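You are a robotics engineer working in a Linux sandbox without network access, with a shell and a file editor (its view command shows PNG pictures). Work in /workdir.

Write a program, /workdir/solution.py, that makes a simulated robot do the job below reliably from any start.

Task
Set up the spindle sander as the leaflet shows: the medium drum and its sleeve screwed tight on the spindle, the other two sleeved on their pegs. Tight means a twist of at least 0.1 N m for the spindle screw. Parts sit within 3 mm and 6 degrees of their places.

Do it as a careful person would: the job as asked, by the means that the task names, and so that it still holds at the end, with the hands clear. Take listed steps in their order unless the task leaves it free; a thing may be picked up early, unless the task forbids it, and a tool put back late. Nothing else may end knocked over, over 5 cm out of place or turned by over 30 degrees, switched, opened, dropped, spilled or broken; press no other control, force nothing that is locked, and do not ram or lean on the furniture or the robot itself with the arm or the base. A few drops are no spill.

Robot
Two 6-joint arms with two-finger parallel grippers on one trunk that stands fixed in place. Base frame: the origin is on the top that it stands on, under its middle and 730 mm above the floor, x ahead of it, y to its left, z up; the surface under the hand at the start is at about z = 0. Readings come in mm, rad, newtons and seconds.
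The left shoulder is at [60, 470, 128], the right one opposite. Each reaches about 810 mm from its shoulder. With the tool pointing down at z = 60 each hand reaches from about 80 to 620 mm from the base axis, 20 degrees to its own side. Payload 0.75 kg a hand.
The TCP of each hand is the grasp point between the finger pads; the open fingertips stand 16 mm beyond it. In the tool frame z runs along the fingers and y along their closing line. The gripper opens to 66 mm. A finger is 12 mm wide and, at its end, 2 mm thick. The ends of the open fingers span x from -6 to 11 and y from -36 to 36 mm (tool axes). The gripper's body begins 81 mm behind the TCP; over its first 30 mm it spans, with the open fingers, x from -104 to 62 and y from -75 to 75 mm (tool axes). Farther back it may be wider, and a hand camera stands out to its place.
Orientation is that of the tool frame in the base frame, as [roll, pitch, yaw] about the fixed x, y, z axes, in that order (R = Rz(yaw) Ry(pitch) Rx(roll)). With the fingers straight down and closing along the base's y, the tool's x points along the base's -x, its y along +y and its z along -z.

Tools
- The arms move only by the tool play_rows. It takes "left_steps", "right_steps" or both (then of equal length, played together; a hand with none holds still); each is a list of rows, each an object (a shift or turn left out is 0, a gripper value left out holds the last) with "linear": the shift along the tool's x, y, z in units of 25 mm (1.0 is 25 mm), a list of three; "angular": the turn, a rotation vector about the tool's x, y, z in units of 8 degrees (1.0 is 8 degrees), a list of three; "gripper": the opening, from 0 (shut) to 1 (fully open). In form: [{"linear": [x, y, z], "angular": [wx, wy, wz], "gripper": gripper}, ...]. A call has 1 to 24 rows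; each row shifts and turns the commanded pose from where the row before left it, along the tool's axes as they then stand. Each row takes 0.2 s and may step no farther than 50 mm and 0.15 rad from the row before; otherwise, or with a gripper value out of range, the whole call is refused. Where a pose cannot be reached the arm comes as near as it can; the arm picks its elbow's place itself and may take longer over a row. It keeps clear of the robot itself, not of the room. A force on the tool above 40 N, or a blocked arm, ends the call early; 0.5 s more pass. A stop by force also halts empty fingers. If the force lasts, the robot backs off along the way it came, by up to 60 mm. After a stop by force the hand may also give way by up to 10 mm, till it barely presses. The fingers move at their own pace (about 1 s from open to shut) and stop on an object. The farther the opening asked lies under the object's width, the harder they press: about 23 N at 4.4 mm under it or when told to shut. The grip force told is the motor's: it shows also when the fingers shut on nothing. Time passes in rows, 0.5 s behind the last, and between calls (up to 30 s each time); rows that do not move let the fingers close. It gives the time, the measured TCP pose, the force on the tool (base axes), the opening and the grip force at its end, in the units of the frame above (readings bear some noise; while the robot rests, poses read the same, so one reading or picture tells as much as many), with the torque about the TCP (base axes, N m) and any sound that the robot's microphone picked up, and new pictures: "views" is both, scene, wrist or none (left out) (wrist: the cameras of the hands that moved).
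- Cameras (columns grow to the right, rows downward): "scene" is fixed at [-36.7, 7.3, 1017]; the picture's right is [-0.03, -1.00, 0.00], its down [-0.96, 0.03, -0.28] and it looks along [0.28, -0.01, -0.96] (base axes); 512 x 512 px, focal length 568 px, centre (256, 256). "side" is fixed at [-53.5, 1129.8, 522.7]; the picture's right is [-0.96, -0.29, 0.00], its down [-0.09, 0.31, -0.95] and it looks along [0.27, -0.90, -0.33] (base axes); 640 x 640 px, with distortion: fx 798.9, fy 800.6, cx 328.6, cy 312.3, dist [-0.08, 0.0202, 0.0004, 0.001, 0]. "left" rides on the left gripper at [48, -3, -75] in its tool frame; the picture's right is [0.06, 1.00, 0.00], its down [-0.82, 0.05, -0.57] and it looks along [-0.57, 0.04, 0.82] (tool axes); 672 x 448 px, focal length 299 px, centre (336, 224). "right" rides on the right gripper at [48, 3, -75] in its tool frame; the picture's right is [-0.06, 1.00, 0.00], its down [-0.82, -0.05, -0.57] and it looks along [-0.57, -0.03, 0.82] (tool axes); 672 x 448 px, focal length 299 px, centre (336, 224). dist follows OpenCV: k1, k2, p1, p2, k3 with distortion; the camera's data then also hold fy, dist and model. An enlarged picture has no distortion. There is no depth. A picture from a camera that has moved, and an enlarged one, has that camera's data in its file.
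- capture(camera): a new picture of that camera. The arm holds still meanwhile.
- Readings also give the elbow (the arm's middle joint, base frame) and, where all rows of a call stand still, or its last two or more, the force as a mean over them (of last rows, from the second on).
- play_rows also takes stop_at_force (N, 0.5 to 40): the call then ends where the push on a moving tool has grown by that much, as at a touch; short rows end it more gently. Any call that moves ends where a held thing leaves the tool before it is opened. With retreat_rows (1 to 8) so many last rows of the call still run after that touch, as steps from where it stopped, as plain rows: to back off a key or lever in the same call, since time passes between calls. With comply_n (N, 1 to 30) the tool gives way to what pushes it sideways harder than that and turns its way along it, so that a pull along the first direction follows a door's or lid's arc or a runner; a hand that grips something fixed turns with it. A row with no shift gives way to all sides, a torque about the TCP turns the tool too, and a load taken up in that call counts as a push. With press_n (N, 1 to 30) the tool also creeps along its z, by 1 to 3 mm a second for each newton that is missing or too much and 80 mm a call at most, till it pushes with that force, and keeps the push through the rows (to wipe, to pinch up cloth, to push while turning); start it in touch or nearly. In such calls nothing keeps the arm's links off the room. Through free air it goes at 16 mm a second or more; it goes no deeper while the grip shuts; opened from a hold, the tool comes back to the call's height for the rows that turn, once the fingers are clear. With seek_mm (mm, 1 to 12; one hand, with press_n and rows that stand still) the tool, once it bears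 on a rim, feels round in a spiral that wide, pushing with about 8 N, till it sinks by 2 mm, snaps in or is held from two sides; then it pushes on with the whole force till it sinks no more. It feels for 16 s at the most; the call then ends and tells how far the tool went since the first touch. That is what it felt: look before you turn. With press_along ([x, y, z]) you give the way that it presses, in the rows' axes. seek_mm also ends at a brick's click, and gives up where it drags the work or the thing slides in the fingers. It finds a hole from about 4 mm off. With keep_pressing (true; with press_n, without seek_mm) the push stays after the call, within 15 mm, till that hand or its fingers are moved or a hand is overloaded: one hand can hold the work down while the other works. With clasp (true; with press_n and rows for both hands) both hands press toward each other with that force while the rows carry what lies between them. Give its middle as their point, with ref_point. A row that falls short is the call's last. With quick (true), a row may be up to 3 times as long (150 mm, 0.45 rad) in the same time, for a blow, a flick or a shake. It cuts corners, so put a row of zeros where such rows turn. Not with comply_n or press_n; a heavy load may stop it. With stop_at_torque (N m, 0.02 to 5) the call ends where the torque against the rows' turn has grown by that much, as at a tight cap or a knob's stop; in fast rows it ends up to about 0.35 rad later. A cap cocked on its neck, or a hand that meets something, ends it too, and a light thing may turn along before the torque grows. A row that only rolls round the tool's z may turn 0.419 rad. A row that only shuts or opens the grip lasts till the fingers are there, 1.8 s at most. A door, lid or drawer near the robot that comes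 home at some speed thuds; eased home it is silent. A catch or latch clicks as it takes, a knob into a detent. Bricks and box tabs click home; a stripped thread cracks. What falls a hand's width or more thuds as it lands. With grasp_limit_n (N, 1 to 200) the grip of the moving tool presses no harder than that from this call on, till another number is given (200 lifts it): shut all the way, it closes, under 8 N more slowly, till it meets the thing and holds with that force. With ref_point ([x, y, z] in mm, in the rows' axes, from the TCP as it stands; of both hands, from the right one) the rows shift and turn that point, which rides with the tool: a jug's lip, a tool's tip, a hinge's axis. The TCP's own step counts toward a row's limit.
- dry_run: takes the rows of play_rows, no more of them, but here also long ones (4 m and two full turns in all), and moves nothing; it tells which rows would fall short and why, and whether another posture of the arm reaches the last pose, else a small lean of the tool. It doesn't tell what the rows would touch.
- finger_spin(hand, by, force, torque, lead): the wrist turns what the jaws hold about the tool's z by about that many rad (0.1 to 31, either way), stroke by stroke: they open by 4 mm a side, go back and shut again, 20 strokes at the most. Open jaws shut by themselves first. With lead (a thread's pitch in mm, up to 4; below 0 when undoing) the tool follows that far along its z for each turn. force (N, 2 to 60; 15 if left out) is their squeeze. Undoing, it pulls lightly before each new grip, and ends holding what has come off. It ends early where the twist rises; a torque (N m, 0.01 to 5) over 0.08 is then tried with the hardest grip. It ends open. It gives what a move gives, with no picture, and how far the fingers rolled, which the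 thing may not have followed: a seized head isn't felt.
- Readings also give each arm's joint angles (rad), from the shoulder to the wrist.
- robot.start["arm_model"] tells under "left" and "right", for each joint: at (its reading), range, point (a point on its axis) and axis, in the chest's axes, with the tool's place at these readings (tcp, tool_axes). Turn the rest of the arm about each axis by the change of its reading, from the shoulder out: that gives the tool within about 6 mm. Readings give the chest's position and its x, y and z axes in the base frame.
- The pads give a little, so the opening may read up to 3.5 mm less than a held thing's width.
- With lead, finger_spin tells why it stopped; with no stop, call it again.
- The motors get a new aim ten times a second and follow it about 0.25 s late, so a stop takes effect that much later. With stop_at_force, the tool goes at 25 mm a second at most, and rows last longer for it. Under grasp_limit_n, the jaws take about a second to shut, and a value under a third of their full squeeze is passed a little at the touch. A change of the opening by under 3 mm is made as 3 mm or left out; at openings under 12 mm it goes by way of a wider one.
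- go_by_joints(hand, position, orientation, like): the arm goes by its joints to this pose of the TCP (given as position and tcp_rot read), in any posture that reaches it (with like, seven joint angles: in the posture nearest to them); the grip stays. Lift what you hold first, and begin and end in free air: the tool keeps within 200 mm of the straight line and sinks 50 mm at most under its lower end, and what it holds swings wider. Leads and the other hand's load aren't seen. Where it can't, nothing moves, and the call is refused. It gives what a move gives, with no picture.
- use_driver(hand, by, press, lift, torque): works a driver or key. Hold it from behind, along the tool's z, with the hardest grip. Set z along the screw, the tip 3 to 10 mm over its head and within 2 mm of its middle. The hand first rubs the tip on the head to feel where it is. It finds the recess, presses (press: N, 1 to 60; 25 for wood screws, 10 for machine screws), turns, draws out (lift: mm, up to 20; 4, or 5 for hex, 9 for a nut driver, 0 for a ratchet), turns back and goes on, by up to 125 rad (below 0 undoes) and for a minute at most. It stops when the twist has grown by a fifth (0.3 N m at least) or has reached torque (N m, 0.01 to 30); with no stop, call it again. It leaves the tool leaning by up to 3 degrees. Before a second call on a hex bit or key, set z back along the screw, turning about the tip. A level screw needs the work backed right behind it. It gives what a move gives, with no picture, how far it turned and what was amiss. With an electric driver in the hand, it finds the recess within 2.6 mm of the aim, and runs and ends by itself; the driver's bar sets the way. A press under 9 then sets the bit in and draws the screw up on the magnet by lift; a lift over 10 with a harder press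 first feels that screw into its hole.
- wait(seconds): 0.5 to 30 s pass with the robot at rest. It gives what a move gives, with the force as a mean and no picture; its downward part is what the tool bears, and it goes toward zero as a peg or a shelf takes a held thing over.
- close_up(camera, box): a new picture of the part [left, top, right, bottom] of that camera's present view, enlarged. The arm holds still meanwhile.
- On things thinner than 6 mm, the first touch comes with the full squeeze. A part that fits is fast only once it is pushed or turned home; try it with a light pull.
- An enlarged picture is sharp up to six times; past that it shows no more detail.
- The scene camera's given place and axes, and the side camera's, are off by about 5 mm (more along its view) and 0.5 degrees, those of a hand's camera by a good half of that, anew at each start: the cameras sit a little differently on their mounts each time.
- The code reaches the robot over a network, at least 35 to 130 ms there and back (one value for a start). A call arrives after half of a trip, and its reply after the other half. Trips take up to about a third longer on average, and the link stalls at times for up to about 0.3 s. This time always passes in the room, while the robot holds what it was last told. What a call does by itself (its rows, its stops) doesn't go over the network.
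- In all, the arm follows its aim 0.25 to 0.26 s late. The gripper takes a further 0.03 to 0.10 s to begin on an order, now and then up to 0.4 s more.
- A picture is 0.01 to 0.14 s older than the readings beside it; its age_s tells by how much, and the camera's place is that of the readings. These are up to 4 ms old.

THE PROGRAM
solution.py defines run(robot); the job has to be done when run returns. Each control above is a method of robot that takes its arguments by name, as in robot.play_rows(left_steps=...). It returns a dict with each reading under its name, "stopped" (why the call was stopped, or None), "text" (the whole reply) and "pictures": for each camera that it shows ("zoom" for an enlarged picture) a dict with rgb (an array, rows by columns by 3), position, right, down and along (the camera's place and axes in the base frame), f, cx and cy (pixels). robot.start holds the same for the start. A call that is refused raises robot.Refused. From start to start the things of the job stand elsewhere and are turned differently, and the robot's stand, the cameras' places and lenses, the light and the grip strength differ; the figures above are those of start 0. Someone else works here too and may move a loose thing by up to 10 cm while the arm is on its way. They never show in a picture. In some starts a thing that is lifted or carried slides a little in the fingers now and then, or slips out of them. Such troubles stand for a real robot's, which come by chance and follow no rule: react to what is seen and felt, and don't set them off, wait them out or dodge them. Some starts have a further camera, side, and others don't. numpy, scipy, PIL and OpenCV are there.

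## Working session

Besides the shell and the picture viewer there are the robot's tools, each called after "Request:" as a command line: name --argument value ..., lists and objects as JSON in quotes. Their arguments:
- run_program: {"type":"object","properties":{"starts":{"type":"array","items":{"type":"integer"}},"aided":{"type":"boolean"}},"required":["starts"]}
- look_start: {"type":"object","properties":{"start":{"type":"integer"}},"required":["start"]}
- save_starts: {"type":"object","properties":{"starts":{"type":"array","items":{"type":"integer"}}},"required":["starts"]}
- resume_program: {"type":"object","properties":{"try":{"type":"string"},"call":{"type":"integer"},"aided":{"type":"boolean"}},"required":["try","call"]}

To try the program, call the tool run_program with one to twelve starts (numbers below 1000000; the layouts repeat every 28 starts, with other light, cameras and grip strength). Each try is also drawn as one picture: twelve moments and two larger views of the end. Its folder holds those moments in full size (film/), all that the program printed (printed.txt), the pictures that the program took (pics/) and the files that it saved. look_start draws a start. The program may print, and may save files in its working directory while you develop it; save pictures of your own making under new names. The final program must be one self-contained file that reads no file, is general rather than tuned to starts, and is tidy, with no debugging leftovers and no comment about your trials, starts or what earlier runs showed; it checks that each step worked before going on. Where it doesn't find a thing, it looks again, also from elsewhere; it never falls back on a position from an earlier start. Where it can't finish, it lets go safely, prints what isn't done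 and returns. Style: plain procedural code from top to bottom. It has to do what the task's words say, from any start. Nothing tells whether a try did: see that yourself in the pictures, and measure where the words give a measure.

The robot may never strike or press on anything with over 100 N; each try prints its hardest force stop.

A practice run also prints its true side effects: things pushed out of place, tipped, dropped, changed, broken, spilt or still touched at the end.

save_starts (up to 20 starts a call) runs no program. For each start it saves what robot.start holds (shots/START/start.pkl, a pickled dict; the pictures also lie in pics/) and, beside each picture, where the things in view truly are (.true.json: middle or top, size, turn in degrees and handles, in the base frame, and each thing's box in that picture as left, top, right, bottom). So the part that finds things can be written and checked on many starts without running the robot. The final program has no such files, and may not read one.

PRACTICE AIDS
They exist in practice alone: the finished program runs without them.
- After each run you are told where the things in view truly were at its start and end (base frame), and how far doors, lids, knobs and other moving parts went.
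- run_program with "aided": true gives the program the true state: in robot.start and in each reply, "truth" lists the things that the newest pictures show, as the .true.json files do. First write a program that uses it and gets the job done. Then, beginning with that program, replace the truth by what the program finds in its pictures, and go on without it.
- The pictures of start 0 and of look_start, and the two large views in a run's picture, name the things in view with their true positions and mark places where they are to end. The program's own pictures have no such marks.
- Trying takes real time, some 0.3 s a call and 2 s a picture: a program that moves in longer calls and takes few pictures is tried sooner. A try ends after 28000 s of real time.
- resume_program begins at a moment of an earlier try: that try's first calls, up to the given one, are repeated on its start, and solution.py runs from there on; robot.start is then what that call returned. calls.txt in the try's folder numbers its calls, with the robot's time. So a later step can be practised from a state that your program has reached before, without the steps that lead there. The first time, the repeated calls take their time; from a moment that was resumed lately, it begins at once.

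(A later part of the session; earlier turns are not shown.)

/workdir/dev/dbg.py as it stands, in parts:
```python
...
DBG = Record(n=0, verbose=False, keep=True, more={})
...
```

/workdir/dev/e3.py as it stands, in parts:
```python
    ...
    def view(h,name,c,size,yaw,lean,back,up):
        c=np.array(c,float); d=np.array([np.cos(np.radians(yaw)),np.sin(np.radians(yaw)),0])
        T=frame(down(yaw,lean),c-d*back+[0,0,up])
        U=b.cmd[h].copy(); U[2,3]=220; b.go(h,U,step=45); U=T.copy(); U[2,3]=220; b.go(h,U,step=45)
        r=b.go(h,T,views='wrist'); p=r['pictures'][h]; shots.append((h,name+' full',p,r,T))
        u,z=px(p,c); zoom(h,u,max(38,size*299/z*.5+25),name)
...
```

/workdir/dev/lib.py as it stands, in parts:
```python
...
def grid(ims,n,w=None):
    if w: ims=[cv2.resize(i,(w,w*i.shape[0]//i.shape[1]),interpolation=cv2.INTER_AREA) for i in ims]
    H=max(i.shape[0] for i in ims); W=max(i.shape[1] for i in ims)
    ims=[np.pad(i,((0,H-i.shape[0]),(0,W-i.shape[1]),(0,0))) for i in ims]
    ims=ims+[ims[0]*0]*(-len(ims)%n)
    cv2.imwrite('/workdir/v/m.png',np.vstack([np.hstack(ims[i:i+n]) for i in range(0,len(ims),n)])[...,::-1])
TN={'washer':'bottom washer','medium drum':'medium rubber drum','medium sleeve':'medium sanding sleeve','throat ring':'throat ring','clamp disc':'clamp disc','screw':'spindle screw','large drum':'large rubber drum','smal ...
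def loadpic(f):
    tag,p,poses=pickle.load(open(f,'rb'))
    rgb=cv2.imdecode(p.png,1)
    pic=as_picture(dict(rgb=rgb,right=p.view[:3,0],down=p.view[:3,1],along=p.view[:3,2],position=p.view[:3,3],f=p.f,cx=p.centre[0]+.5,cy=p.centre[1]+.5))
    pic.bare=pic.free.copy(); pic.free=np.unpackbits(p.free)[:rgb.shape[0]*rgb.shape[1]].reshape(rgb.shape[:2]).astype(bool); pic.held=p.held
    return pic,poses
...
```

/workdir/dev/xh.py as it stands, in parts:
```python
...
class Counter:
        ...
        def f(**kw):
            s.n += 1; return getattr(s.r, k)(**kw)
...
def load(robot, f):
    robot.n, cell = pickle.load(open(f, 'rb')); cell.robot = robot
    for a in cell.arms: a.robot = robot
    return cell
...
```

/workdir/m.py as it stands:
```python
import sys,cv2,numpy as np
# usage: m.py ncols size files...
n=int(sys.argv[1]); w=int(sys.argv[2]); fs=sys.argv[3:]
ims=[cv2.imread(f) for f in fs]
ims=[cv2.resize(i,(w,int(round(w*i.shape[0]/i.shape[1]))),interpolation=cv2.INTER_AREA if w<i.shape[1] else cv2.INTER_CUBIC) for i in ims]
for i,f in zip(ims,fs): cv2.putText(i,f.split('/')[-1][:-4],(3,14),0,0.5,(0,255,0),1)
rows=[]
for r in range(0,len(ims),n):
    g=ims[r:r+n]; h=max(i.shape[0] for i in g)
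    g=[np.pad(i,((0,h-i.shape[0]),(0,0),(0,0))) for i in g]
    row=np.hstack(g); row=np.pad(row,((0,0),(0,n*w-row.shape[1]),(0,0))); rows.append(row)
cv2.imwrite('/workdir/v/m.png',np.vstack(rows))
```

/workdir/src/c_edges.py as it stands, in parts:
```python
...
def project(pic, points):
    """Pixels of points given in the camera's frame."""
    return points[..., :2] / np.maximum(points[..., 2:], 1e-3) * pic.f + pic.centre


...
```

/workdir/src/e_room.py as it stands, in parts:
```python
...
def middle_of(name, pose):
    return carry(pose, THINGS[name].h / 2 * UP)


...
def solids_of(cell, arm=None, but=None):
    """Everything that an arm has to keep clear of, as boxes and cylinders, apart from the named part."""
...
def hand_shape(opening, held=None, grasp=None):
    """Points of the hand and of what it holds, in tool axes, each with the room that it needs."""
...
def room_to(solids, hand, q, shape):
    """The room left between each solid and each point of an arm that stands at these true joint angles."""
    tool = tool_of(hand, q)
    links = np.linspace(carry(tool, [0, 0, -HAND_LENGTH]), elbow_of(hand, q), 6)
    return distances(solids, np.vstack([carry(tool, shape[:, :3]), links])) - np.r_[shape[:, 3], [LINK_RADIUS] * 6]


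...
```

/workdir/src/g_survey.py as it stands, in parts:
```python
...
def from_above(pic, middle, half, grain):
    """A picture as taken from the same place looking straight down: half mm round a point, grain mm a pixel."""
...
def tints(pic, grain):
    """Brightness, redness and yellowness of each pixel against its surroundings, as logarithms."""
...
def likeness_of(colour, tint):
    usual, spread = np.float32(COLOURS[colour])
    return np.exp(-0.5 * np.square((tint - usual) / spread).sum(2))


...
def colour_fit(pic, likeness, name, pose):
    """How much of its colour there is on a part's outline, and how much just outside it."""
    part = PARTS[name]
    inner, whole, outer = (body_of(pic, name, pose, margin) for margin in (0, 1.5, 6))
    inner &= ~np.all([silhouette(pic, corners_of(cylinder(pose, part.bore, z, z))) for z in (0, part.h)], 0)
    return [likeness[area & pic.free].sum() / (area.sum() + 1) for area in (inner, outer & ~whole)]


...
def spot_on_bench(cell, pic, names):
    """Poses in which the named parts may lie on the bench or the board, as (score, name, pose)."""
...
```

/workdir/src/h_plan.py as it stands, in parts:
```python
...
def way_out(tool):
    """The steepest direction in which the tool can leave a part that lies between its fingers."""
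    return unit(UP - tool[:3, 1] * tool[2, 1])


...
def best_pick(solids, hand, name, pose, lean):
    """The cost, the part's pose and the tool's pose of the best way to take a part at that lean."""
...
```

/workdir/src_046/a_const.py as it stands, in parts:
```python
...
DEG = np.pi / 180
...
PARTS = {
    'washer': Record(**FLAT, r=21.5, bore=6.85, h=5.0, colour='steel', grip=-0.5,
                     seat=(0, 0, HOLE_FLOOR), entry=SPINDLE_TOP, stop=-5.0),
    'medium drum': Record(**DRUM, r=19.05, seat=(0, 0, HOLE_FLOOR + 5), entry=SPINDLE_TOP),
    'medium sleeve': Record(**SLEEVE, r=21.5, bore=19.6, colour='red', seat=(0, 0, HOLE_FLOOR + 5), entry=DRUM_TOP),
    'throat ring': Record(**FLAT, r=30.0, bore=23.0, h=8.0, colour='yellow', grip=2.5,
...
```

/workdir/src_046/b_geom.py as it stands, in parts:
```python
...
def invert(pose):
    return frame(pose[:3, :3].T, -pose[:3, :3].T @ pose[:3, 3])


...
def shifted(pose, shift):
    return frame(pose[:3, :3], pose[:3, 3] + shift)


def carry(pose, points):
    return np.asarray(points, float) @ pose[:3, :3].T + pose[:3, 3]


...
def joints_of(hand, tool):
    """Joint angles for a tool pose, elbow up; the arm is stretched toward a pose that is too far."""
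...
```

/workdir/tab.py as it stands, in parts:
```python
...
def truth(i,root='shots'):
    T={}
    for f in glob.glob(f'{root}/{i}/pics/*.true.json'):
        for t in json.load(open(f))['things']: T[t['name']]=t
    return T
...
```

```bash
cd /workdir && cat src/d_arm.py src/e_room.py
```

```text
# ---------------------------------------------------------------- moving an arm

def new_arm(robot, hand):
    """An arm's state. q and aim are joint angles as read and as commanded; offsets make q the true ones."""
    arm = Record(robot=robot, hand=hand, camera=as_picture(robot.start['pictures'][hand]), mount=nominal_mount(hand),
                 offsets=np.zeros(6), trim=np.zeros(6), held=None, grasp=None, adrift=False)
    take_readings(arm, robot.start)
    arm.aim = arm.q.copy()
    return arm


def take_readings(arm, reply):
    DBG.t, DBG.reply = reply['t'], reply  #DBG
    arm.q = np.delete(reply[arm.hand + '_joint angles'], 2)
    arm.width = reply[arm.hand + '_grip_width']
    arm.force = np.array(reply[arm.hand + '_wrist_force'])
    arm.torque = np.array(reply[arm.hand + '_torque'])
    arm.stopped = reply.get('stopped')
    arm.heard = reply.get('text', '').partition('heard:')[2]


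def tool_now(arm):
    return tool_of(arm.hand, arm.q + arm.offsets)


def tool_aimed(arm):
    """Where the tool would be if it had followed its last order."""
    return tool_of(arm.hand, arm.aim - arm.trim + arm.offsets)


def rows_between(a, b):
    """Rows that take the commanded pose from a to b within the limits of a row."""
    step = invert(a) @ b
    spin = turn_vector(step[:3, :3])
    count = int(max(np.linalg.norm(step[:3, 3]) / 49, np.linalg.norm(spin) / 0.148)) + 1
    return [{'linear': (turn(spin * i / count).T @ step[:3, 3] / count / 25).tolist(),
             'angular': (spin / count / DEG / 8).tolist()} for i in range(count)]


def follow(arm, path, opening=None, **options):
    """Moves through a list of true joint vectors. Returns whether the move ran to its end."""
    rows = []
    for q in path:
        aim = q - arm.offsets + arm.trim
        rows += rows_between(tool_of(arm.hand, arm.aim), tool_of(arm.hand, aim))
        arm.aim = aim
    if opening is not None:
        rows[0]['gripper'] = float(np.clip(opening / FULL_OPENING, 0, 1))
    for first in range(0, len(rows), 24):
        take_readings(arm, arm.robot.play_rows(**{arm.hand + '_steps': rows[first:first + 24]}, **options))
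        if arm.stopped:
            log('STOP', DBG.t, arm.hand, arm.stopped)  #DBG
            arm.aim, arm.adrift = arm.q.copy(), True
            return False
    return True


def eased(length, step):
    """Fractions of a way in steps of at most the given size, slower at both ends."""
    ramp = np.linspace(0, 1, int(1.35 * length / step) + 2)[1:]
    return ramp - 0.35 * np.sin(2 * np.pi * ramp) / (2 * np.pi)


def straight_path(hand, start, goal, step):
    spin, shift = turn_vector(start[:3, :3].T @ goal[:3, :3]), goal[:3, 3] - start[:3, 3]
    return [joints_of(hand, frame(start[:3, :3] @ turn(f * spin), start[:3, 3] + f * shift))
            for f in eased(max(np.linalg.norm(shift), 200 * np.linalg.norm(spin)), step)]


def joint_path(corners, step):
    """Eased steps through the corners of a way in joint space."""
    corners = np.array(corners)
    marks = np.r_[0, np.cumsum(np.linalg.norm(np.diff(corners, axis=0) * JOINT_SWEEP, axis=1) + 1e-6)]
    return np.transpose([np.interp(eased(marks[-1], step) * marks[-1], marks, joint) for joint in corners.T])


def go_straight(arm, goal, step=20, **options):
    return follow(arm, straight_path(arm.hand, tool_aimed(arm), goal, step), **options)


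def come_down(arm, goal, gain=0.7):
    """Reaches a pose in free air and learns how far the joints lag there. Returns whether it got there.

    Each joint arrives from beyond the play of its friction, and in the direction that it needs to go on
    downward. That makes the lag repeatable.
    """
    q, above = joints_of(arm.hand, goal), shifted(goal, 20 * UP)
    back = joints_of(arm.hand, above) - q
    back = np.where(np.abs(back) > 0.008, np.sign(back), np.sign(RUN_UP)) * np.clip(np.abs(back), np.abs(RUN_UP), 0.12)
    start = tool_aimed(arm)
    if np.linalg.norm(start[:3, 3] - goal[:3, 3]) > 36:
        path = straight_path(arm.hand, start, above, 18)
    else:
        path = [(arm.aim - arm.trim + arm.offsets + q + back) / 2]
    path += [q + share * back for share in (1, 1, 0.85, 0.55, 0.25, 0.07, 0)]
    if joint_room(q) < -0.06 or not follow(arm, path):
        log('REFUSE', joint_room(q))  #DBG
        return False
    if np.abs(arm.aim - arm.q).max() > 0.12:
        log('ADRIFT down', (arm.aim - arm.q) / DEG)  #DBG
        arm.aim, arm.adrift = arm.q.copy(), True
        return False
    arm.trim = np.clip(arm.trim + gain * (arm.aim - arm.trim - arm.q), -0.06, 0.06)
    return True


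def set_opening(arm, opening, **options):
    rows = [{'gripper': float(np.clip(opening / FULL_OPENING, 0, 1))}, {}]
    take_readings(arm, arm.robot.play_rows(**{arm.hand + '_steps': rows}, **options))


def settle(arm, aim):
    """Orders the arm by its joints to a pose close by in free air, so that its commanded pose is known again."""
    tool = tool_of(arm.hand, aim)
    angles = Rotation.from_matrix(tool[:3, :3]).as_euler('xyz')
    try:
        take_readings(arm, arm.robot.go_by_joints(hand=arm.hand, position=tool[:3, 3].tolist(),
                                                  orientation=angles.tolist(), like=np.insert(aim, 2, 0).tolist()))
    except arm.robot.Refused:
        log('SETTLE REFUSED')  #DBG
        aim = arm.q
    arm.aim, arm.adrift = aim.copy(), False


# ---------------------------------------------------------------- keeping clear

def box(pose, low, high):
    low, high = np.array(low, float), np.array(high, float)
    return pose @ frame(origin=(low + high) / 2), (high - low) / 2, False


def slab(pose, half, low, high):
    return box(pose, (*np.negative(half), low), (*half, high))


def cylinder(pose, radius, low, high):
    return pose @ frame(origin=(0, 0, (low + high) / 2)), np.array([radius, radius, (high - low) / 2]), True


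def seat_pose(sander, name, level=None):
    x, y, z = PARTS[name].seat
    return sander @ frame(origin=(x, y, z if level is None else level))


def sander_gap(board, sander):
    """How far the sander's foot is above the board where that bears it. It may hang tilted over the edge."""
    x, y, _ = carry(invert(board) @ sander, SANDER_WEIGHT)
    support = carry(board, [*np.clip([x, y], np.negative(BOARD_HALF), BOARD_HALF), 0])
    return SANDER_FOOT - carry(invert(sander), support)[2]


def stand_on(board):
    """The driver's pose in its block, with a patch facing the board's right end."""
    return board @ frame(about_z(-90 * DEG), np.add(TOOL_BLOCK, (BLOCK_TOP - SOCKET_DEPTH) * UP))


def middle_of(name, pose):
    return carry(pose, THINGS[name].h / 2 * UP)


def sander_solids(cell, foot=SANDER_FOOT):
    """The sander from the level foot upward, with the parts that are on it."""
    sander = cell.sander
    return [slab(sander, TABLE_HALF, foot, 0), box(sander, (0, -PLATE_HALF, foot), (PLATE_END, PLATE_HALF, PLATE_TOP)),
            cylinder(sander, SPINDLE_RADIUS, 0, SPINDLE_TOP),
            *(cylinder(sander @ frame(origin=(*peg, 0)), SPINDLE_RADIUS, PLATE_TOP, PEG_TOP)
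              for peg in (LARGE_PEG, SMALL_PEG)),
            *(cylinder(seat_pose(sander, name), PARTS[name].r, 0, PARTS[name].h) for name in cell.fitted)]


def fixed_solids(cell):
    """What else stands on the bench. A leaflet that was not seen is taken to stand all along the board."""
    leaflet, half = cell.leaflet, LEAFLET_HALF
    if leaflet is None:
        leaflet, half = cell.board @ frame(origin=(LEAFLET_FOOT, 0, -BOARD_TOP)), BOARD_HALF[1]
    driver = [] if cell.driver is None else [slab(cell.driver, DRIVER_HALF, NOSE_LOW, DRIVER.h + 2),
                                             cylinder(cell.driver, 2 * SHAFT_RADIUS, 0, NOSE_LOW)]
    return [slab(cell.stand, BLOCK_HALF[::-1], SOCKET_DEPTH - BLOCK_TOP, SOCKET_DEPTH), *driver,
            box(leaflet @ frame(about_y(LEAFLET_LEAN)), (0, -half, 0), (60, half, LEAFLET_HEIGHT)),
            cylinder(np.eye(4), POLE_RADIUS, 0, POLE_TOP), cylinder(np.eye(4), POLE_RADIUS + 20, 0, FOOT_TOP),
            *(cylinder(frame(origin=SHOULDER[hand] * [1, 1, 0]), radius, 0, top) for hand in HANDS
              for radius, top in ((FOOT_RADIUS, FOOT_TOP), (TURRET_RADIUS, TURRET_TOP)))]


def solids_of(cell, arm=None, but=None):
    """Everything that an arm has to keep clear of, as boxes and cylinders, apart from the named part."""
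    middle = frame(origin=cell.board[:3, 3])
    found = [slab(np.eye(4), (1500, 1500), -50, 0), slab(cell.board, BOARD_HALF, -50, 0),
             *sander_solids(cell, SANDER_FOOT - 50), *fixed_solids(cell),
             box(middle, (-900, -1500, -50), (900, RIGHT_WALL, 1500)),
             box(middle, (BACK_WALL, -900, -50), (900, 900, 1500))]
    found += [cylinder(cell.board @ frame(origin=(x, y, 0)), STAND_RADIUS, 0, top) for x, y, top in STANDS.values()]
    found += [cylinder(pose, PARTS[name].r + 3, 0, PARTS[name].h) for name, pose in cell.parts.items() if name != but]
    found += [cylinder(tool_now(other), 120, -350, 20) for other in cell.arms if arm and other is not arm]
    return Record(back=np.array([invert(pose) for pose, _, _ in found]), half=np.array([s[1] for s in found]),
                  round=np.array([s[2] for s in found]), shunned=cell.shunned)


def distances(solids, points):
    """The distance of each point from each solid, below zero inside it."""
    local = np.abs(np.asarray(points) @ solids.back[:, :3, :3].transpose(0, 2, 1) + solids.back[:, None, :3, 3])
    local[solids.round, :, 0] = np.linalg.norm(local[solids.round, :, :2], axis=2)
    local[solids.round, :, 1] = 0
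    beyond = local - solids.half[:, None]
    return np.linalg.norm(np.maximum(beyond, 0), axis=2) + np.minimum(beyond.max(2), 0)


def hand_shape(opening, held=None, grasp=None):
    """Points of the hand and of what it holds, in tool axes, each with the room that it needs."""
    points = [(x, side * (opening / 2 + y), FINGER_TIP[2] - back, min(back / 6, 6))
              for back, low, high, inner, outer in FINGER_SECTIONS
              for side in (-1, 1) for x in (low, high) for y in (inner, outer)]
    for low, high, counts in HAND_BLOCKS:
        grid = np.meshgrid(*[np.linspace(*span) for span in zip(low, high, counts)], [8])
        points += list(np.stack(grid, -1).reshape(-1, 4))
    if held:
        part = THINGS[held]
        rims = np.vstack([circle_edges([0, 0, z], part.r, 10)[:, :3] for z in (0, part.h / 2, part.h)])
        points += list(np.c_[carry(grasp, rims), np.zeros(len(rims))])
    return np.array(points)


def room_to(solids, hand, q, shape):
    """The room left between each solid and each point of an arm that stands at these true joint angles."""
    tool = tool_of(hand, q)
    links = np.linspace(carry(tool, [0, 0, -HAND_LENGTH]), elbow_of(hand, q), 6)
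    return distances(solids, np.vstack([carry(tool, shape[:, :3]), links])) - np.r_[shape[:, 3], [LINK_RADIUS] * 6]


def clearance(solids, hand, q, shape):
    return room_to(solids, hand, q, shape).min()


def detours(hand, q):
    """Joint angles above a pose: its own, with the tool lifted, and with the arm swung up about its shoulder."""
    lifted = [joints_of(hand, shifted(tool_of(hand, q), height * UP)) for height in (50, 110, 180)]
    swung = [q + [0, -angle, 0, 0, angle * np.cos(q[3]), 0] for angle in (0.11, 0.22, 0.33, 0.44)]
    others = np.clip(lifted + swung, np.minimum(q, JOINT_LOW), np.maximum(q, JOINT_HIGH))
    return [q] + [p for p in others if np.abs(p - q).max() < 1 and wrist_reach(p) > 110]


def least_spare(solids, hand, path, shape, ends, limit):
    """By how much a path keeps clear beyond what its ends allow. The count stops once it is under the limit."""
    least = np.inf
    for q in path:
        needed = min(25, *(room - 2 + 0.1 * np.linalg.norm((q - end) * JOINT_SWEEP) for end, room in ends))
        least = min(least, clearance(solids, hand, q, shape) - needed)
        if least < limit:
            break
    return least


def free_way(solids, hand, first, last, shape):
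    """The corners of the shortest way between two joint poses that keeps well clear, or else of the clearest."""
    ends = [(q, clearance(solids, hand, q, shape)) for q in (first, last)]
    ways = [np.array([first, a, (a + b) / 2 + [aside, 0, 0, 0, 0, 0], b, last])
            for a in detours(hand, first) for b in detours(hand, last) for aside in (0, -0.3, 0.3)]
    best, chosen = -np.inf, None
    for way in sorted(ways, key=lambda way: np.linalg.norm(np.diff(way, axis=0) * JOINT_SWEEP, axis=1).sum()):
        spare = least_spare(solids, hand, joint_path(way, 25), shape, ends, best)
        if spare > best:
            best, chosen = spare, way
        if spare >= 0:
            break
    log('travel', hand, round(np.abs(chosen[1] - first).max(), 2), round(np.abs(chosen[3] - last).max(), 2), round(best, 1), np.round([e[1] for e in ends]), np.round(chosen[2] - (chosen[1] + chosen[3]) / 2, 1)[0])  #DBG
    return chosen


def travel(cell, arm, goal, opening=None):
    """Takes the tool through free air to a pose. Returns whether it got there."""
    if arm.adrift:
        settle(arm, arm.q)
    shape = hand_shape(max(arm.width, opening or 0), arm.held, arm.grasp)
    way = free_way(solids_of(cell, arm, arm.held), arm.hand, arm.aim - arm.trim + arm.offsets,
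                   joints_of(arm.hand, goal), shape)
    if not follow(arm, joint_path(way, 25 if arm.held else 38), opening):
        return False
    if np.abs(arm.aim - arm.q).max() > 0.09:
        log('ADRIFT', (arm.aim - arm.q) / DEG)  #DBG
        settle(arm, arm.aim)
    return True


def park(cell, arm):
    goal = frame(pointing_down(0), SHOULDER[arm.hand] + PARKED)
    if np.linalg.norm(tool_now(arm)[:3, 3] - goal[:3, 3]) > 30:
        travel(cell, arm, goal, None if arm.held else FULL_OPENING)
```

```bash
cd /workdir && grep -n -B4 -A2 "52[5-9]\.[0-9]\| 540\.[0-9]" runs/048_start177/calls.txt | cut -c1-260 | head -40; ls runs/048_start177/film
```

```text
309-309 521.8 s play_rows
310-310 521.8 s close_up
311-311 523.4 s close_up
312-312 523.8 s close_up
313:313 526.8 s play_rows
314:314 526.8 s close_up
315:315 528.1 s play_rows
316-316 530.5 s play_rows
317-317 535.0 s go_by_joints
318-318 536.0 s play_rows
319-319 536.0 s close_up
320-320 537.5 s close_up
321:321 540.2 s play_rows
322-322 542.6 s play_rows
323-323 546.8 s go_by_joints
00_0s.png
01_41s.png
02_97s.png
03_126s.png
04_185s.png
05_232s.png
06_331s.png
07_412s.png
08_588s.png
09_727s.png
10_956s.png
11_1047s.png
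```

```bash
cd /workdir && cat dev/xh.py; cat > dev/t177.py <<'E'
exec(open('/workdir/dev/lib.py').read())
def log(*a): pass
steps,cell=pickle.load(open('/workdir/runs/048_start177/clamp_disc.pkl','rb'))[:2]
pic,poses=loadpic('/workdir/runs/048_start177/d088.pkl')
pose=pic.view@poses[0]
arm=cell.arms[0]
print('tool at d088',(pic.view@invert(arm.mount)).round(2))
cell.parts['screw']=pose=shifted(pose,[0,0,-4.5])
solids=solids_of(cell,but='screw')
cost,turned,tool=best_pick(solids,'left','screw',pose,-120*DEG)
print(cost,tool.round(2))
for h in (0,17,25,42,60):
    q=joints_of('left',shifted(tool,h*way_out(tool)))
    shape=hand_shape(66)
    g=room_to(solids,'left',q,shape); g[:2,:16]=99
    o=np.dstack(np.unravel_index(np.argsort(g.ravel())[:4],g.shape))[0]
    print(h,q.round(2),[(int(i),shape[j].tolist() if j<len(shape) else int(j-len(shape)),round(g[i,j])) for i,j in o])
E
python3 dev/t177.py; python3 m.py 3 500 runs/048_start177/d085_search.jpg runs/048_start177/d088_part.jpg runs/048_start177/d089_part.jpg
```

```text
import pickle
class Counter:
    def __init__(s, r): s.r = r; s.n = 0; s.start = r.start; s.Refused = r.Refused
    def __getattr__(s, k):
        def f(**kw):
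            s.n += 1; return getattr(s.r, k)(**kw)
        return f
def dump(cell, name):
    global new_arm
    pickle.dump((cell.robot.n, Record(**{**vars(cell), 'robot': None, 'arms': [Record(**{**vars(a), 'robot': None}) for a in cell.arms]})), open(name.replace(' ', '_') + '.pkl', 'wb'))
    log('dump', name, 'call', cell.robot.n)
def load(robot, f):
    robot.n, cell = pickle.load(open(f, 'rb')); cell.robot = robot
    for a in cell.arms: a.robot = robot
    return cell
def dev_start(cell, steps):
    robot = Counter(cell.robot); DBG.t = robot.start['t']; DBG.reply = robot.start
    cell.robot = robot
    for a in cell.arms: a.robot = robot
    if RESUME:
        cell = load(robot, RESUME); last = RESUME.split('/')[-1][:-4].replace('_', ' ')
        steps = steps[steps.index(last) + 1:] if last in steps else steps
    return cell, steps
if RESUME:
    def new_cell(robot): return Record(robot=robot, arms=[])
tool at d088 [[ -0.37  -0.87  -0.32 408.71]
 [ -0.67   0.49  -0.56 159.55]
 [  0.65   0.01  -0.76  89.88]
 [  0.     0.     0.     1.  ]]
4.470391184612941 [[ -0.32  -0.91  -0.25 411.35]
 [ -0.72   0.41  -0.56 159.33]
 [  0.62   0.    -0.79  24.96]
 [  0.     0.     0.     1.  ]]
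0 [0.46 0.53 1.66 0.77 1.08 1.18] [(2, [8.0, 33.0, 16.2, 0.0], -4), (2, [8.0, 35.0, 16.2, 0.0], -4), (2, [10.0, 34.0, 4.199999999999999, 2.0], -1), (2, [10.0, 41.0, 4.199999999999999, 2.0], 2)]
17 [0.46 0.5  1.64 0.76 1.11 1.21] [(2, [8.0, 33.0, 16.2, 0.0], -4), (2, [8.0, 35.0, 16.2, 0.0], -4), (2, [10.0, 34.0, 4.199999999999999, 2.0], -1), (2, [10.0, 41.0, 4.199999999999999, 2.0], 2)]
25 [0.46 0.49 1.64 0.75 1.12 1.23] [(2, [8.0, 33.0, 16.2, 0.0], -5), (2, [8.0, 35.0, 16.2, 0.0], -4), (2, [10.0, 34.0, 4.199999999999999, 2.0], -1), (2, [10.0, 41.0, 4.199999999999999, 2.0], 2)]
42 [0.46 0.46 1.62 0.74 1.16 1.26] [(2, [8.0, 33.0, 16.2, 0.0], -5), (2, [8.0, 35.0, 16.2, 0.0], -4), (2, [10.0, 34.0, 4.199999999999999, 2.0], -1), (2, [10.0, 41.0, 4.199999999999999, 2.0], 2)]
60 [0.46 0.43 1.6  0.72 1.19 1.3 ] [(2, [8.0, 33.0, 16.2, 0.0], -3), (2, [8.0, 35.0, 16.2, 0.0], -3), (2, [-2.0, 33.0, 16.2, 0.0], 3), (2, [-2.0, 35.0, 16.2, 0.0], 3)]
```

View /workdir/v/m.png

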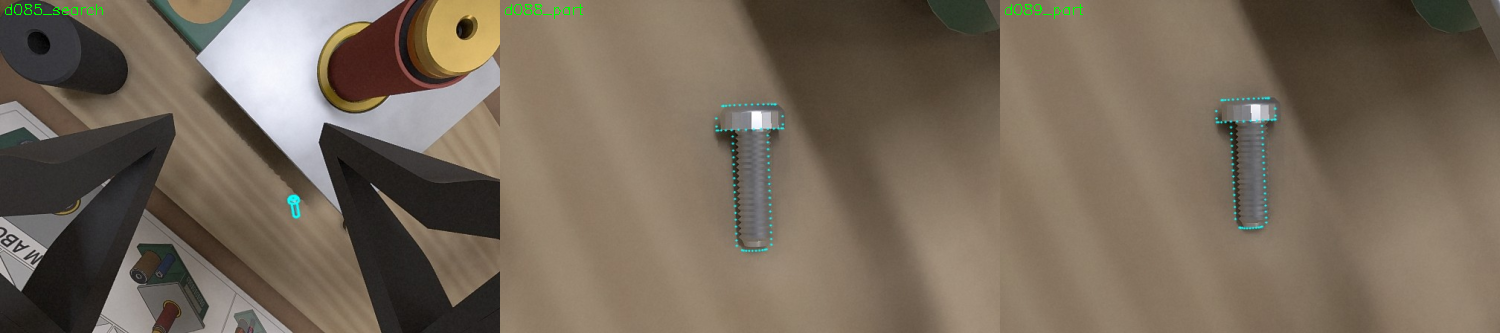

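```bash
cd /workdir && cat > dev/s20.py <<'E'
exec(open('/workdir/dev/lib.py').read())
from tab import truth
import os
def log(*a): pass
ims=[]
for run,name in [('041_start134','large sleeve'),('046_start143','large sleeve'),('048_start171','large sleeve'),('048_start175','large sleeve'),('046_start143','clamp disc'),('048_start171','clamp disc'),('040_start116','screw')]:
    d='/workdir/runs/'+run; f=min(glob.glob(d+'/bench*.pkl'),key=lambda f:int(f.split('bench')[1][:-4]))
    cell=pickle.load(open(d+'/ready.pkl','rb'))[1]; pic,_=loadpic(f); pic.view=shifted(pic.view,cell.scene_shift)
    T=truth(int(run.split('start')[1])%28); off=carry(cell.sander,[47.5,0,0])-T['spindle sander']['centre']; c=np.array(T[TN[name]]['centre'])+off*[1,1,0]
    ch=spot_on_bench(cell,pic,[name]); top=DBG.top
    near=sorted([(round(s,2),round(np.linalg.norm(middle_of(name,p)-c)),round(p[2,2],2),np.round(colour_fit(top,likeness_of(PARTS[name].colour,tints(top,1.2)),name,p),2)) for s,n,p in ch if np.linalg.norm(middle_of(name,p)-c)<40],key=lambda x:-x[0])
    print(run,name,c.round(),off.round(),near[:3],round(max(s for s,_,_ in ch),2))
    v=from_above(pic,c,70,0.6); ims.append(np.clip(v.image,0,255).astype(np.uint8))
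    L=likeness_of(PARTS[name].colour,tints(top,1.2)); u=project(top,carry(invert(top.view),c)).astype(int)
    L=np.pad(L,60)[u[1]+2:u[1]+118,u[0]+2:u[0]+118]
    ims.append(cv2.resize(np.dstack([(L*255).astype(np.uint8)]*3),(233,233)))
grid(ims[::2]+ims[1::2],7)
E
python3 dev/s20.py; sed -n 1,140p src/c_edges.py
```

```text
041_start134 large sleeve [ 412. -257.   47.] [ 0. -3. -2.] [(np.float64(0.16), 4, np.float64(0.99), array([0.34, 0.1 ])), (np.float64(0.14), 13, np.float64(-0.0), array([0.16, 0.03])), (np.float64(0.13), 21, np.float64(1.0), array([0.12, 0.06]))] 0.16
046_start143 large sleeve [ 466. -236.   47.] [-4.  1. -2.] [(np.float64(0.12), 29, np.float64(1.0), array([0.09, 0.04])), (np.float64(0.12), 24, np.float64(-0.01), array([0.14, 0.03])), (np.float64(0.1), 15, np.float64(0.97), array([0.17, 0.09]))] 0.12
048_start171 large sleeve [ 465. -236.   47.] [-5.  1. -1.] [(np.float64(0.11), 23, np.float64(0.0), array([0.14, 0.06])), (np.float64(0.11), 14, np.float64(0.98), array([0.21, 0.09])), (np.float64(0.05), 29, np.float64(1.0), array([0.08, 0.06]))] 0.11
048_start175 large sleeve [ 273. -181.   47.] [-6.  1. -2.] [(np.float64(0.13), 23, np.float64(-0.0), array([0.12, 0.04])), (np.float64(0.09), 26, np.float64(0.98), array([0.12, 0.04])), (np.float64(0.07), 18, np.float64(1.0), array([0.13, 0.1 ]))] 0.13
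046_start143 clamp disc [ 227. -206.   17.] [-4.  1. -2.] [] 0.12
048_start171 clamp disc [ 226. -206.   17.] [-5.  1. -1.] [] 0.13
040_start116 screw [505. 220.  16.] [-1.  2.  1.] [(np.float64(0.61), 2, np.float64(0.15), array([0.55, 0.02])), (np.float64(0.06), 13, np.float64(1.0), array([0.36, 0.06])), (np.float64(0.05), 5, np.float64(-1.0), array([0.25, 0.1 ]))] 0.61


# ---------------------------------------------------------------- outlines: rows of point and tangent

def line_edges(a, b, count):
    a, b = np.array(a, float), np.array(b, float)
    steps = (np.arange(count)[:, None] + 0.5) / count
    return np.c_[a + steps * (b - a), np.tile(unit(b - a), (count, 1))]


def circle_edges(centre, radius, count):
    angles = (np.arange(count) + 0.5) * 2 * np.pi / count
    c, s = np.cos(angles), np.sin(angles)
    return np.c_[centre + radius * np.c_[c, s, 0 * c], -s, c, 0 * c]


def flank_edges(centre, radius, low, high, eye, count):
    """The two straight sides of an upright cylinder as they show from the eye."""
    dx, dy = eye[0] - centre[0], eye[1] - centre[1]
    if np.hypot(dx, dy) < radius + 1:
        return np.zeros((0, 6))
    angles = np.arctan2(dy, dx) + np.array([-1, 1]) * np.arccos(radius / np.hypot(dx, dy))
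    feet = np.array(centre[:2]) + radius * np.c_[np.cos(angles), np.sin(angles)]
    return np.vstack([line_edges([*foot, low], [*foot, high], count) for foot in feet])


def behind_cylinder(points, eye, radius, low, high):
    """Which points an upright cylinder about the z axis hides from the eye."""
    ray = eye - points
    rise = np.where(np.abs(ray[:, 2]) < 1e-6, 1e-6, ray[:, 2])
    ends = np.sort(np.c_[low - points[:, 2], high - points[:, 2]] / rise[:, None], axis=1)
    first, last = np.maximum(ends[:, 0], 0), np.minimum(ends[:, 1], 1)
    nearest = -(points[:, :2] * ray[:, :2]).sum(1) / ((ray[:, :2] ** 2).sum(1) + 1e-9)
    closest = points[:, :2] + np.clip(nearest, first, last)[:, None] * ray[:, :2]
    return (first < last) & (np.linalg.norm(closest, axis=1) < radius)


def rim_edges(profile, eye, count):
    """Where the circles of a turned profile, given as (radius, z) corners, are outline from the eye."""
    profile = np.array(profile, float)
    faces = np.diff(profile, axis=0)
    found = []
    for (radius, z), before, after in zip(profile[1:-1], faces[:-1], faces[1:]):
        edges = circle_edges([0, 0, z], radius, count)
        ray = eye - edges[:, :3]
        outward = (ray[:, :2] * edges[:, :2]).sum(1) / radius
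        facing = [face[1] * outward - face[0] * ray[:, 2] for face in (before, after)]
        found.append(edges[facing[0] * facing[1] < 0])
    return np.vstack(found)


def screw_edges(eye, shank=True):
    part = PARTS['screw']
    head = np.vstack([rim_edges([(0, SHANK_LENGTH), (part.r, SHANK_LENGTH), (part.r, part.h - 1.3),
                                 (HEAD_FACE, part.h), (0, part.h)], eye, 28),
                      flank_edges((0, 0), part.r, SHANK_LENGTH, part.h - 1.3, eye, 2)])
    if eye[2] > part.h + 0.25 * np.hypot(*eye[:2]):
        face = circle_edges([0, 0, part.h], HEAD_FACE, 22)
        head = np.vstack([head, face[face[:, :2] @ eye[:2] > 0], circle_edges([0, 0, part.h], HEAD_RECESS, 16)])
    if not shank:
        return head
    shank = np.vstack([rim_edges([(0, 0), (SHANK_RADIUS - part.rim, 0), (SHANK_RADIUS, part.rim),
                                  (SHANK_RADIUS, SHANK_LENGTH)], eye, 24),
                       flank_edges((0, 0), SHANK_RADIUS, 1, SHANK_LENGTH - 0.5, eye, 16)])
    return np.vstack([shank[~behind_cylinder(shank[:, :3], eye, part.r + 0.2, SHANK_LENGTH, part.h)],
                      head[~behind_cylinder(head[:, :3], eye, SHANK_RADIUS + 0.2, 0, SHANK_LENGTH)]])


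def part_edges(name, eye):
    """A part's outline and the mouth of its bore as they show from the eye, in the part's frame."""
    if name == 'screw':
        return screw_edges(eye)
    p = PARTS[name]
    edges = [rim_edges([(0, 0), (p.r - p.rim, 0), (p.r, p.rim), (p.r, p.h - p.rim), (p.r - p.rim, p.h), (0, p.h)],
                       eye, 56),
             flank_edges((0, 0), p.r, p.rim, p.h - p.rim, eye, max(1, int(p.h / 4)))]
    if not -5 < eye[2] < p.h + 5:
        near, far = (p.h - p.mouth, p.mouth) if eye[2] > 0 else (p.mouth, p.h - p.mouth)
        far = DISC_RECESS if name == 'clamp disc' else far
        bore = circle_edges([0, 0, far], p.bore, int(20 + p.bore))
        through = bore[:, :2] + (eye[:2] - bore[:, :2]) * (near - far) / (eye[2] - far)
        edges += [circle_edges([0, 0, near], p.bore, int(12 + p.bore)),
                  bore[np.linalg.norm(through, axis=1) < p.bore - 0.5]]
    if p.colour in METALS:
        level = p.h if eye[2] > 0 else 0
        face = circle_edges([0, 0, level], p.r - p.rim, 56)
        edges += [face[face[:, :2] @ eye[:2] > p.r ** 2], circle_edges([0, 0, level], p.bore + p.mouth, 16)]
    return np.vstack(edges)


def behind_handle(points, eye):
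    """Which points the driver's handle hides from an eye that faces its patch."""
    flat = DRIVER.r - HANDLE_ROUND
    return np.any([behind_cylinder(points - axis, eye - axis, HANDLE_ROUND + 0.3, HANDLE_LOW + 5, DRIVER.h)
                   for axis in np.linspace([flat, -flat, 0], [flat, flat, 0], 7)], axis=0)


def driver_edges(eye, lowest=0, patched=True):
    """The driver's outline above a level, as it shows from an eye on its x side, which may bear a patch."""
    flat, low, high = DRIVER.r - HANDLE_ROUND, HANDLE_LOW + HANDLE_ROUND, DRIVER.h - HANDLE_ROUND
    sides = np.vstack([flank_edges((x, y), HANDLE_ROUND, low, high, eye, 20)
                       for x in (-flat, flat) for y in (-flat, flat)])
    bearing = (sides[:, 1] - eye[1]) / (eye[0] - sides[:, 0])
    edges = [sides[(bearing > bearing.max() - 1e-9) | (bearing < bearing.min() + 1e-9)]]
    for z, outward in ((low, -1), (high, 1)):
        corner = np.array([flat if outward * (eye[2] - z) < HANDLE_ROUND else -flat, 0, z])
        ray = unit((eye - corner) * [1, 0, 1])
        end = corner + outward * HANDLE_ROUND * np.array([-ray[2], 0, ray[0]])
        edges.append(line_edges(end - [0, flat, 0], end + [0, flat, 0], 14))
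    if patched:
        patch = [(DRIVER.r + 0.3, side * PATCH_HALF, z)
                 for side, z in ((-1, PATCH_LOW), (1, PATCH_LOW), (1, PATCH_TOP), (-1, PATCH_TOP))]
        edges += [line_edges(a, b, 14) for a, b in zip(patch, np.roll(patch, 1, 0))]
    rims = np.vstack([circle_edges([0, 0, NOSE_LOW], NOSE_RADIUS, 40), circle_edges([0, 0, POINT_TOP], BIT_RADIUS, 20)])
    shaft = np.vstack([flank_edges((0, 0), SHAFT_RADIUS, BIT_TOP, NOSE_LOW, eye, 24),
                       flank_edges((0, 0), BIT_RADIUS, POINT_TOP + 2, BIT_TOP, eye, 6)])
    shaft = shaft[~behind_cylinder(shaft[:, :3], eye, NOSE_RADIUS + 0.5, NOSE_LOW, low)]
    below = np.vstack([rims[rims[:, 0] > 0], shaft])
    return np.vstack([*edges, below[(below[:, 2] > lowest) & ~behind_handle(below[:, :3], eye)]])


def handle_outline(lowest, patched):
    """The driver's outline about the place where it is gripped."""
    middle = DRIVER.grip * UP
    return lambda eye: driver_edges(eye + middle, lowest, patched) - np.r_[middle, 0, 0, 0]


def table_levels(slant):
    """The levels at which a side of the table shows an edge when seen at that slant from outside."""
    return [0, TABLE_UNDER] if slant > 0.25 else [0]


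def past_table(edges, eye):
    """Those of the sander's edges that its table does not hide from the eye."""
    through = edges[:, :2] + (eye[:2] - edges[:, :2]) * (HOLE_FLOOR / 2 - edges[:, 2:3]) / (eye[2] - edges[:, 2:3])
    return edges[(edges[:, 2] > HOLE_FLOOR / 2) | (np.abs(through) > np.add(TABLE_HALF, 4)).any(1)]


def sander_edges(eye, fitted=(), held=''):
    """The sander's sharp edges that show from the eye with the fitted parts on it, and a held sleeve's drum."""
```

View /workdir/v/m.png

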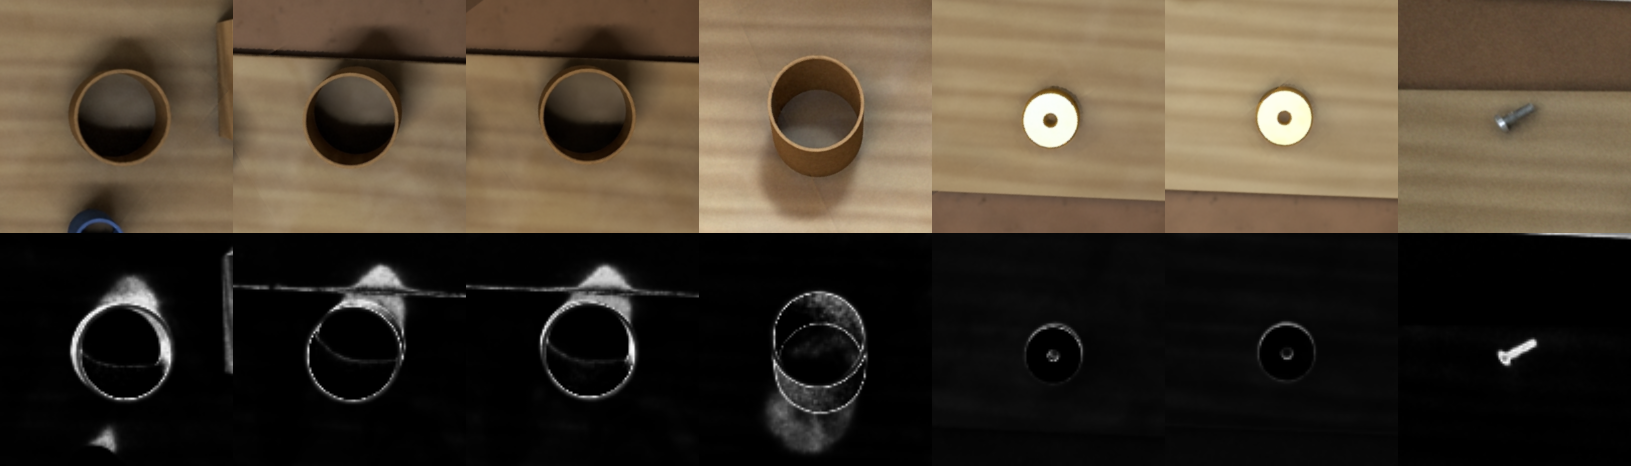

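```bash
cd /workdir && sed -n 205,354p src/c_edges.py
```

```text
    """Pixels and unit tangents of a thing's edges, for its pose in the camera's frame."""
    pixels = project(pic, carry(pose, edges[:, :3]))
    return pixels, unit(project(pic, carry(pose, edges[:, :3] + 0.1 * edges[:, 3:])) - pixels)


def in_sight(pic, points, held=True):
    """Which points, in the camera's frame, lie in the picture and behind neither fingers nor held part."""
    pixels = np.round(np.clip(project(pic, points), -1e4, 1e4)).astype(int)
    rows, columns = pic.free.shape
    seen = (points[:, 2] > 20) & (pixels >= 0).all(1) & (pixels < [columns, rows]).all(1)
    seen[seen] = pic.free[pixels[seen, 1], pixels[seen, 0]]
    if held and pic.held is not None:
        part, back = THINGS[pic.held[0]], invert(pic.held[1])
        points, eye = carry(back, points), back[:3, 3]
        seen &= ~behind_cylinder(points, eye, SHAFT_RADIUS + 0.5 if part is DRIVER else part.r + 1.5, -1, part.h + 1)
        if part is DRIVER:
            seen &= ~behind_handle(points, eye)
    return seen


def visible_edges(pic, pose, outline, held=True):
    edges = outline(invert(pose)[:3, 3])
    return edges[in_sight(pic, carry(pose, edges[:, :3]), held)]


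def sample(image, pixels):
    return cv2.remap(image, pixels.astype(np.float32), None, cv2.INTER_LINEAR, borderMode=cv2.BORDER_REPLICATE)


def search_across(pic, pixels, tangents, reach):
    """For each pixel the normal, the way along it to the clearest colour step, and that step's size."""
    normals = tangents[:, ::-1] * [1, -1]
    offsets = np.arange(-reach - 1.5, reach + 1.6, 0.5)
    grid = pixels[:, None] + offsets[None, :, None] * normals[:, None]
    profile = sum(sample(pic.image, grid + k * tangents[:, None]) for k in (-1.2, 0, 1.2)) / 3
    step = np.linalg.norm(profile[:, 4:] - profile[:, :-4], axis=2)
    before, here, after = step[:, :-2], step[:, 1:-1], step[:, 2:]
    offsets = offsets[3:-3]
    peaks = here * (here >= before) * (here >= after)
    best = np.argmax(np.sqrt(peaks) * np.exp(-0.5 * (offsets / reach) ** 2), axis=1)
    a, b, c, size = (values[np.arange(len(best)), best] for values in (before, here, after, peaks))
    return normals, offsets[best] + 0.25 * np.clip((a - c) / np.minimum(a - 2 * b + c, -1e-6), -1, 1), size


def fit_outline(pic, pose, outline, doubt, reaches=(6, 4, 3, 2), held=True):
    """Refines a pose in the camera's frame. doubt gives the leeway of its six numbers, in its own axes.

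    Returns the pose, the share of the visible outline that lies on an edge, and how many points do.
    """
    start, share, count = pose, 0.0, 0
    stiffness = np.diag(1 / np.square(doubt))
    for reach in reaches:
        edges = visible_edges(pic, pose, outline, held)
        if len(edges) < 12:
            return pose, 0.0, 0
        pixels, tangents = project_edges(pic, pose, edges)
        normals, offsets, size = search_across(pic, pixels, tangents, reach)
        goal = (pixels * normals).sum(1) + offsets
        trust = np.clip((size - 3) / 12, 0, 1)
        for width in (reach / 2, reach / 3, reach / 4, reach / 4):
            points = carry(pose, edges[:, :3])
            miss = (project(pic, points) * normals).sum(1) - goal
            depth = points[:, 2:]
            slope = np.c_[normals, -(points[:, :2] * normals).sum(1) / depth[:, 0]] * pic.f / depth @ pose[:3, :3]
            jacobian = np.c_[slope, np.cross(edges[:, :3], slope)]
            weight = trust / (1 + (miss / width) ** 2) ** 2
            strayed = invert(start) @ pose
            pull = stiffness @ np.r_[strayed[:3, 3], turn_vector(strayed[:3, :3])]
            pose = pose @ nudge(-np.linalg.solve(jacobian.T @ (weight[:, None] * jacobian) + stiffness,
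                                                 jacobian.T @ (weight * miss) + pull))
        count = int(((np.abs(miss) < 1.0) & (size > 5)).sum())
        share = count / len(edges)
    return pose, share, count


def edge_maps(pic):
    """For eight directions, how clearly the picture shows an edge that runs that way."""
    if pic.maps is None:
        image = cv2.GaussianBlur(pic.image, (0, 0), 1.2)
        across, down = cv2.Sobel(image, -1, 1, 0) / 8, cv2.Sobel(image, -1, 0, 1) / 8
        xx, xy, yy = (across * across).sum(2), (across * down).sum(2), (down * down).sum(2)
        slopes = [np.sqrt(np.maximum(s * s * xx - 2 * s * c * xy + c * c * yy, 0))
                  for c, s in zip(np.cos(np.arange(8) * np.pi / 8), np.sin(np.arange(8) * np.pi / 8))]
        maps = np.array([np.clip(slopes[i] - slopes[(i + 4) % 8] - 0.5, 0, None) for i in range(8)], np.float32)
        pic.maps = np.pad(maps / (maps + 3) * pic.free, ((0, 0), (1, 1), (1, 1)))
    return pic.maps


def edge_support(pic, pixels, tangents, shifts):
    """The mean edge clarity under the pixels for each of the shifts."""
    maps = edge_maps(pic)
    way = np.round(np.arctan2(tangents[:, 1], tangents[:, 0]) / np.pi * 8).astype(int) % 8
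    at = np.round(pixels).astype(int)[None] + shifts[:, None] + 1
    columns, rows = np.clip(at[..., 0], 0, maps.shape[2] - 1), np.clip(at[..., 1], 0, maps.shape[1] - 1)
    return maps[way[None], rows, columns].mean(1)


def slide_outline(pic, poses, outline, reach, held=True):
    """Slides each candidate pose over the picture by up to reach pixels; returns the best match."""
    steps = np.arange(-(reach // 2) * 2, reach + 1, 2).astype(int)
    shifts = np.stack(np.meshgrid(steps, steps), -1).reshape(-1, 2)
    best, found = -1.0, poses[0]
    for pose in poses:
        edges = visible_edges(pic, pose, outline, held)
        if len(edges) < 12:
            continue
        support = edge_support(pic, *project_edges(pic, pose, edges), shifts)
        support *= 1 - 0.1 * (shifts ** 2).sum(1) / reach ** 2
        if support.max() > best:
            middle = carry(pose, edges[:, :3].mean(0))
            moved = middle + np.append(shifts[support.argmax()] * middle[2] / pic.f, 0)
            best, found = support.max(), shifted(pose, moved - middle)
    return found


def variants(pose, centre, scales=(1,), turns=((0, 0, 0),)):
    """A pose moved along the line of sight to its centre and turned about that centre, in its own axes."""
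    middle = carry(pose, centre)
    return [shifted(pose @ frame(turn(v), centre - turn(v) @ centre), (scale - 1) * middle)
            for scale in scales for v in turns]


def as_picture(raw):
    """A picture ready for matching, with its camera's pose as told."""
    u, _, v = np.linalg.svd(np.array([raw['right'], raw['down'], raw['along']], float).T)
    rgb = np.ascontiguousarray(raw['rgb'])
    free = np.zeros(rgb.shape[:2], bool)
    free[3:-3, 3:-3] = True
    gain = np.clip(110 / max(np.percentile(rgb, 70), 1), 1, 2.5)
    return Record(rgb=rgb, image=cv2.GaussianBlur(rgb.astype(np.float32), (0, 0), 0.7) * np.float32(gain),
                  f=raw['f'], centre=np.array([raw['cx'], raw['cy']]) - 0.5, view=frame(u @ v, raw['position']),
                  free=free, held=None, maps=None)


def mask_fingers(pic, mount, opening):
    mask = np.zeros(pic.free.shape, np.uint8)
    for side in (-1, 1):
        c = project(pic, carry(invert(mount), finger_corners(opening, side)))
        below = c[4] + 8 * (c[4] - c[3])
        polygon = np.vstack([c, below, [side * 6000, below[1]], [side * 6000, c[0, 1]]])
        cv2.fillPoly(mask, [polygon.round().astype(np.int32)], 1)
    margin = 2 * int(2 + pic.f / 200) + 1
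    pic.free &= cv2.dilate(mask, np.ones((margin, margin), np.uint8)) == 0


def nominal_mount(hand):
    s = SIDE[hand]
    u, _, v = np.linalg.svd(np.array([[0.0597 * s, 0.9982, 0], [-0.8167, 0.0488 * s, -0.575],
                                      [-0.574, 0.0343 * s, 0.818]]).T)
    return frame(u @ v, [47.5, -3.0 * s, -75.3])
```

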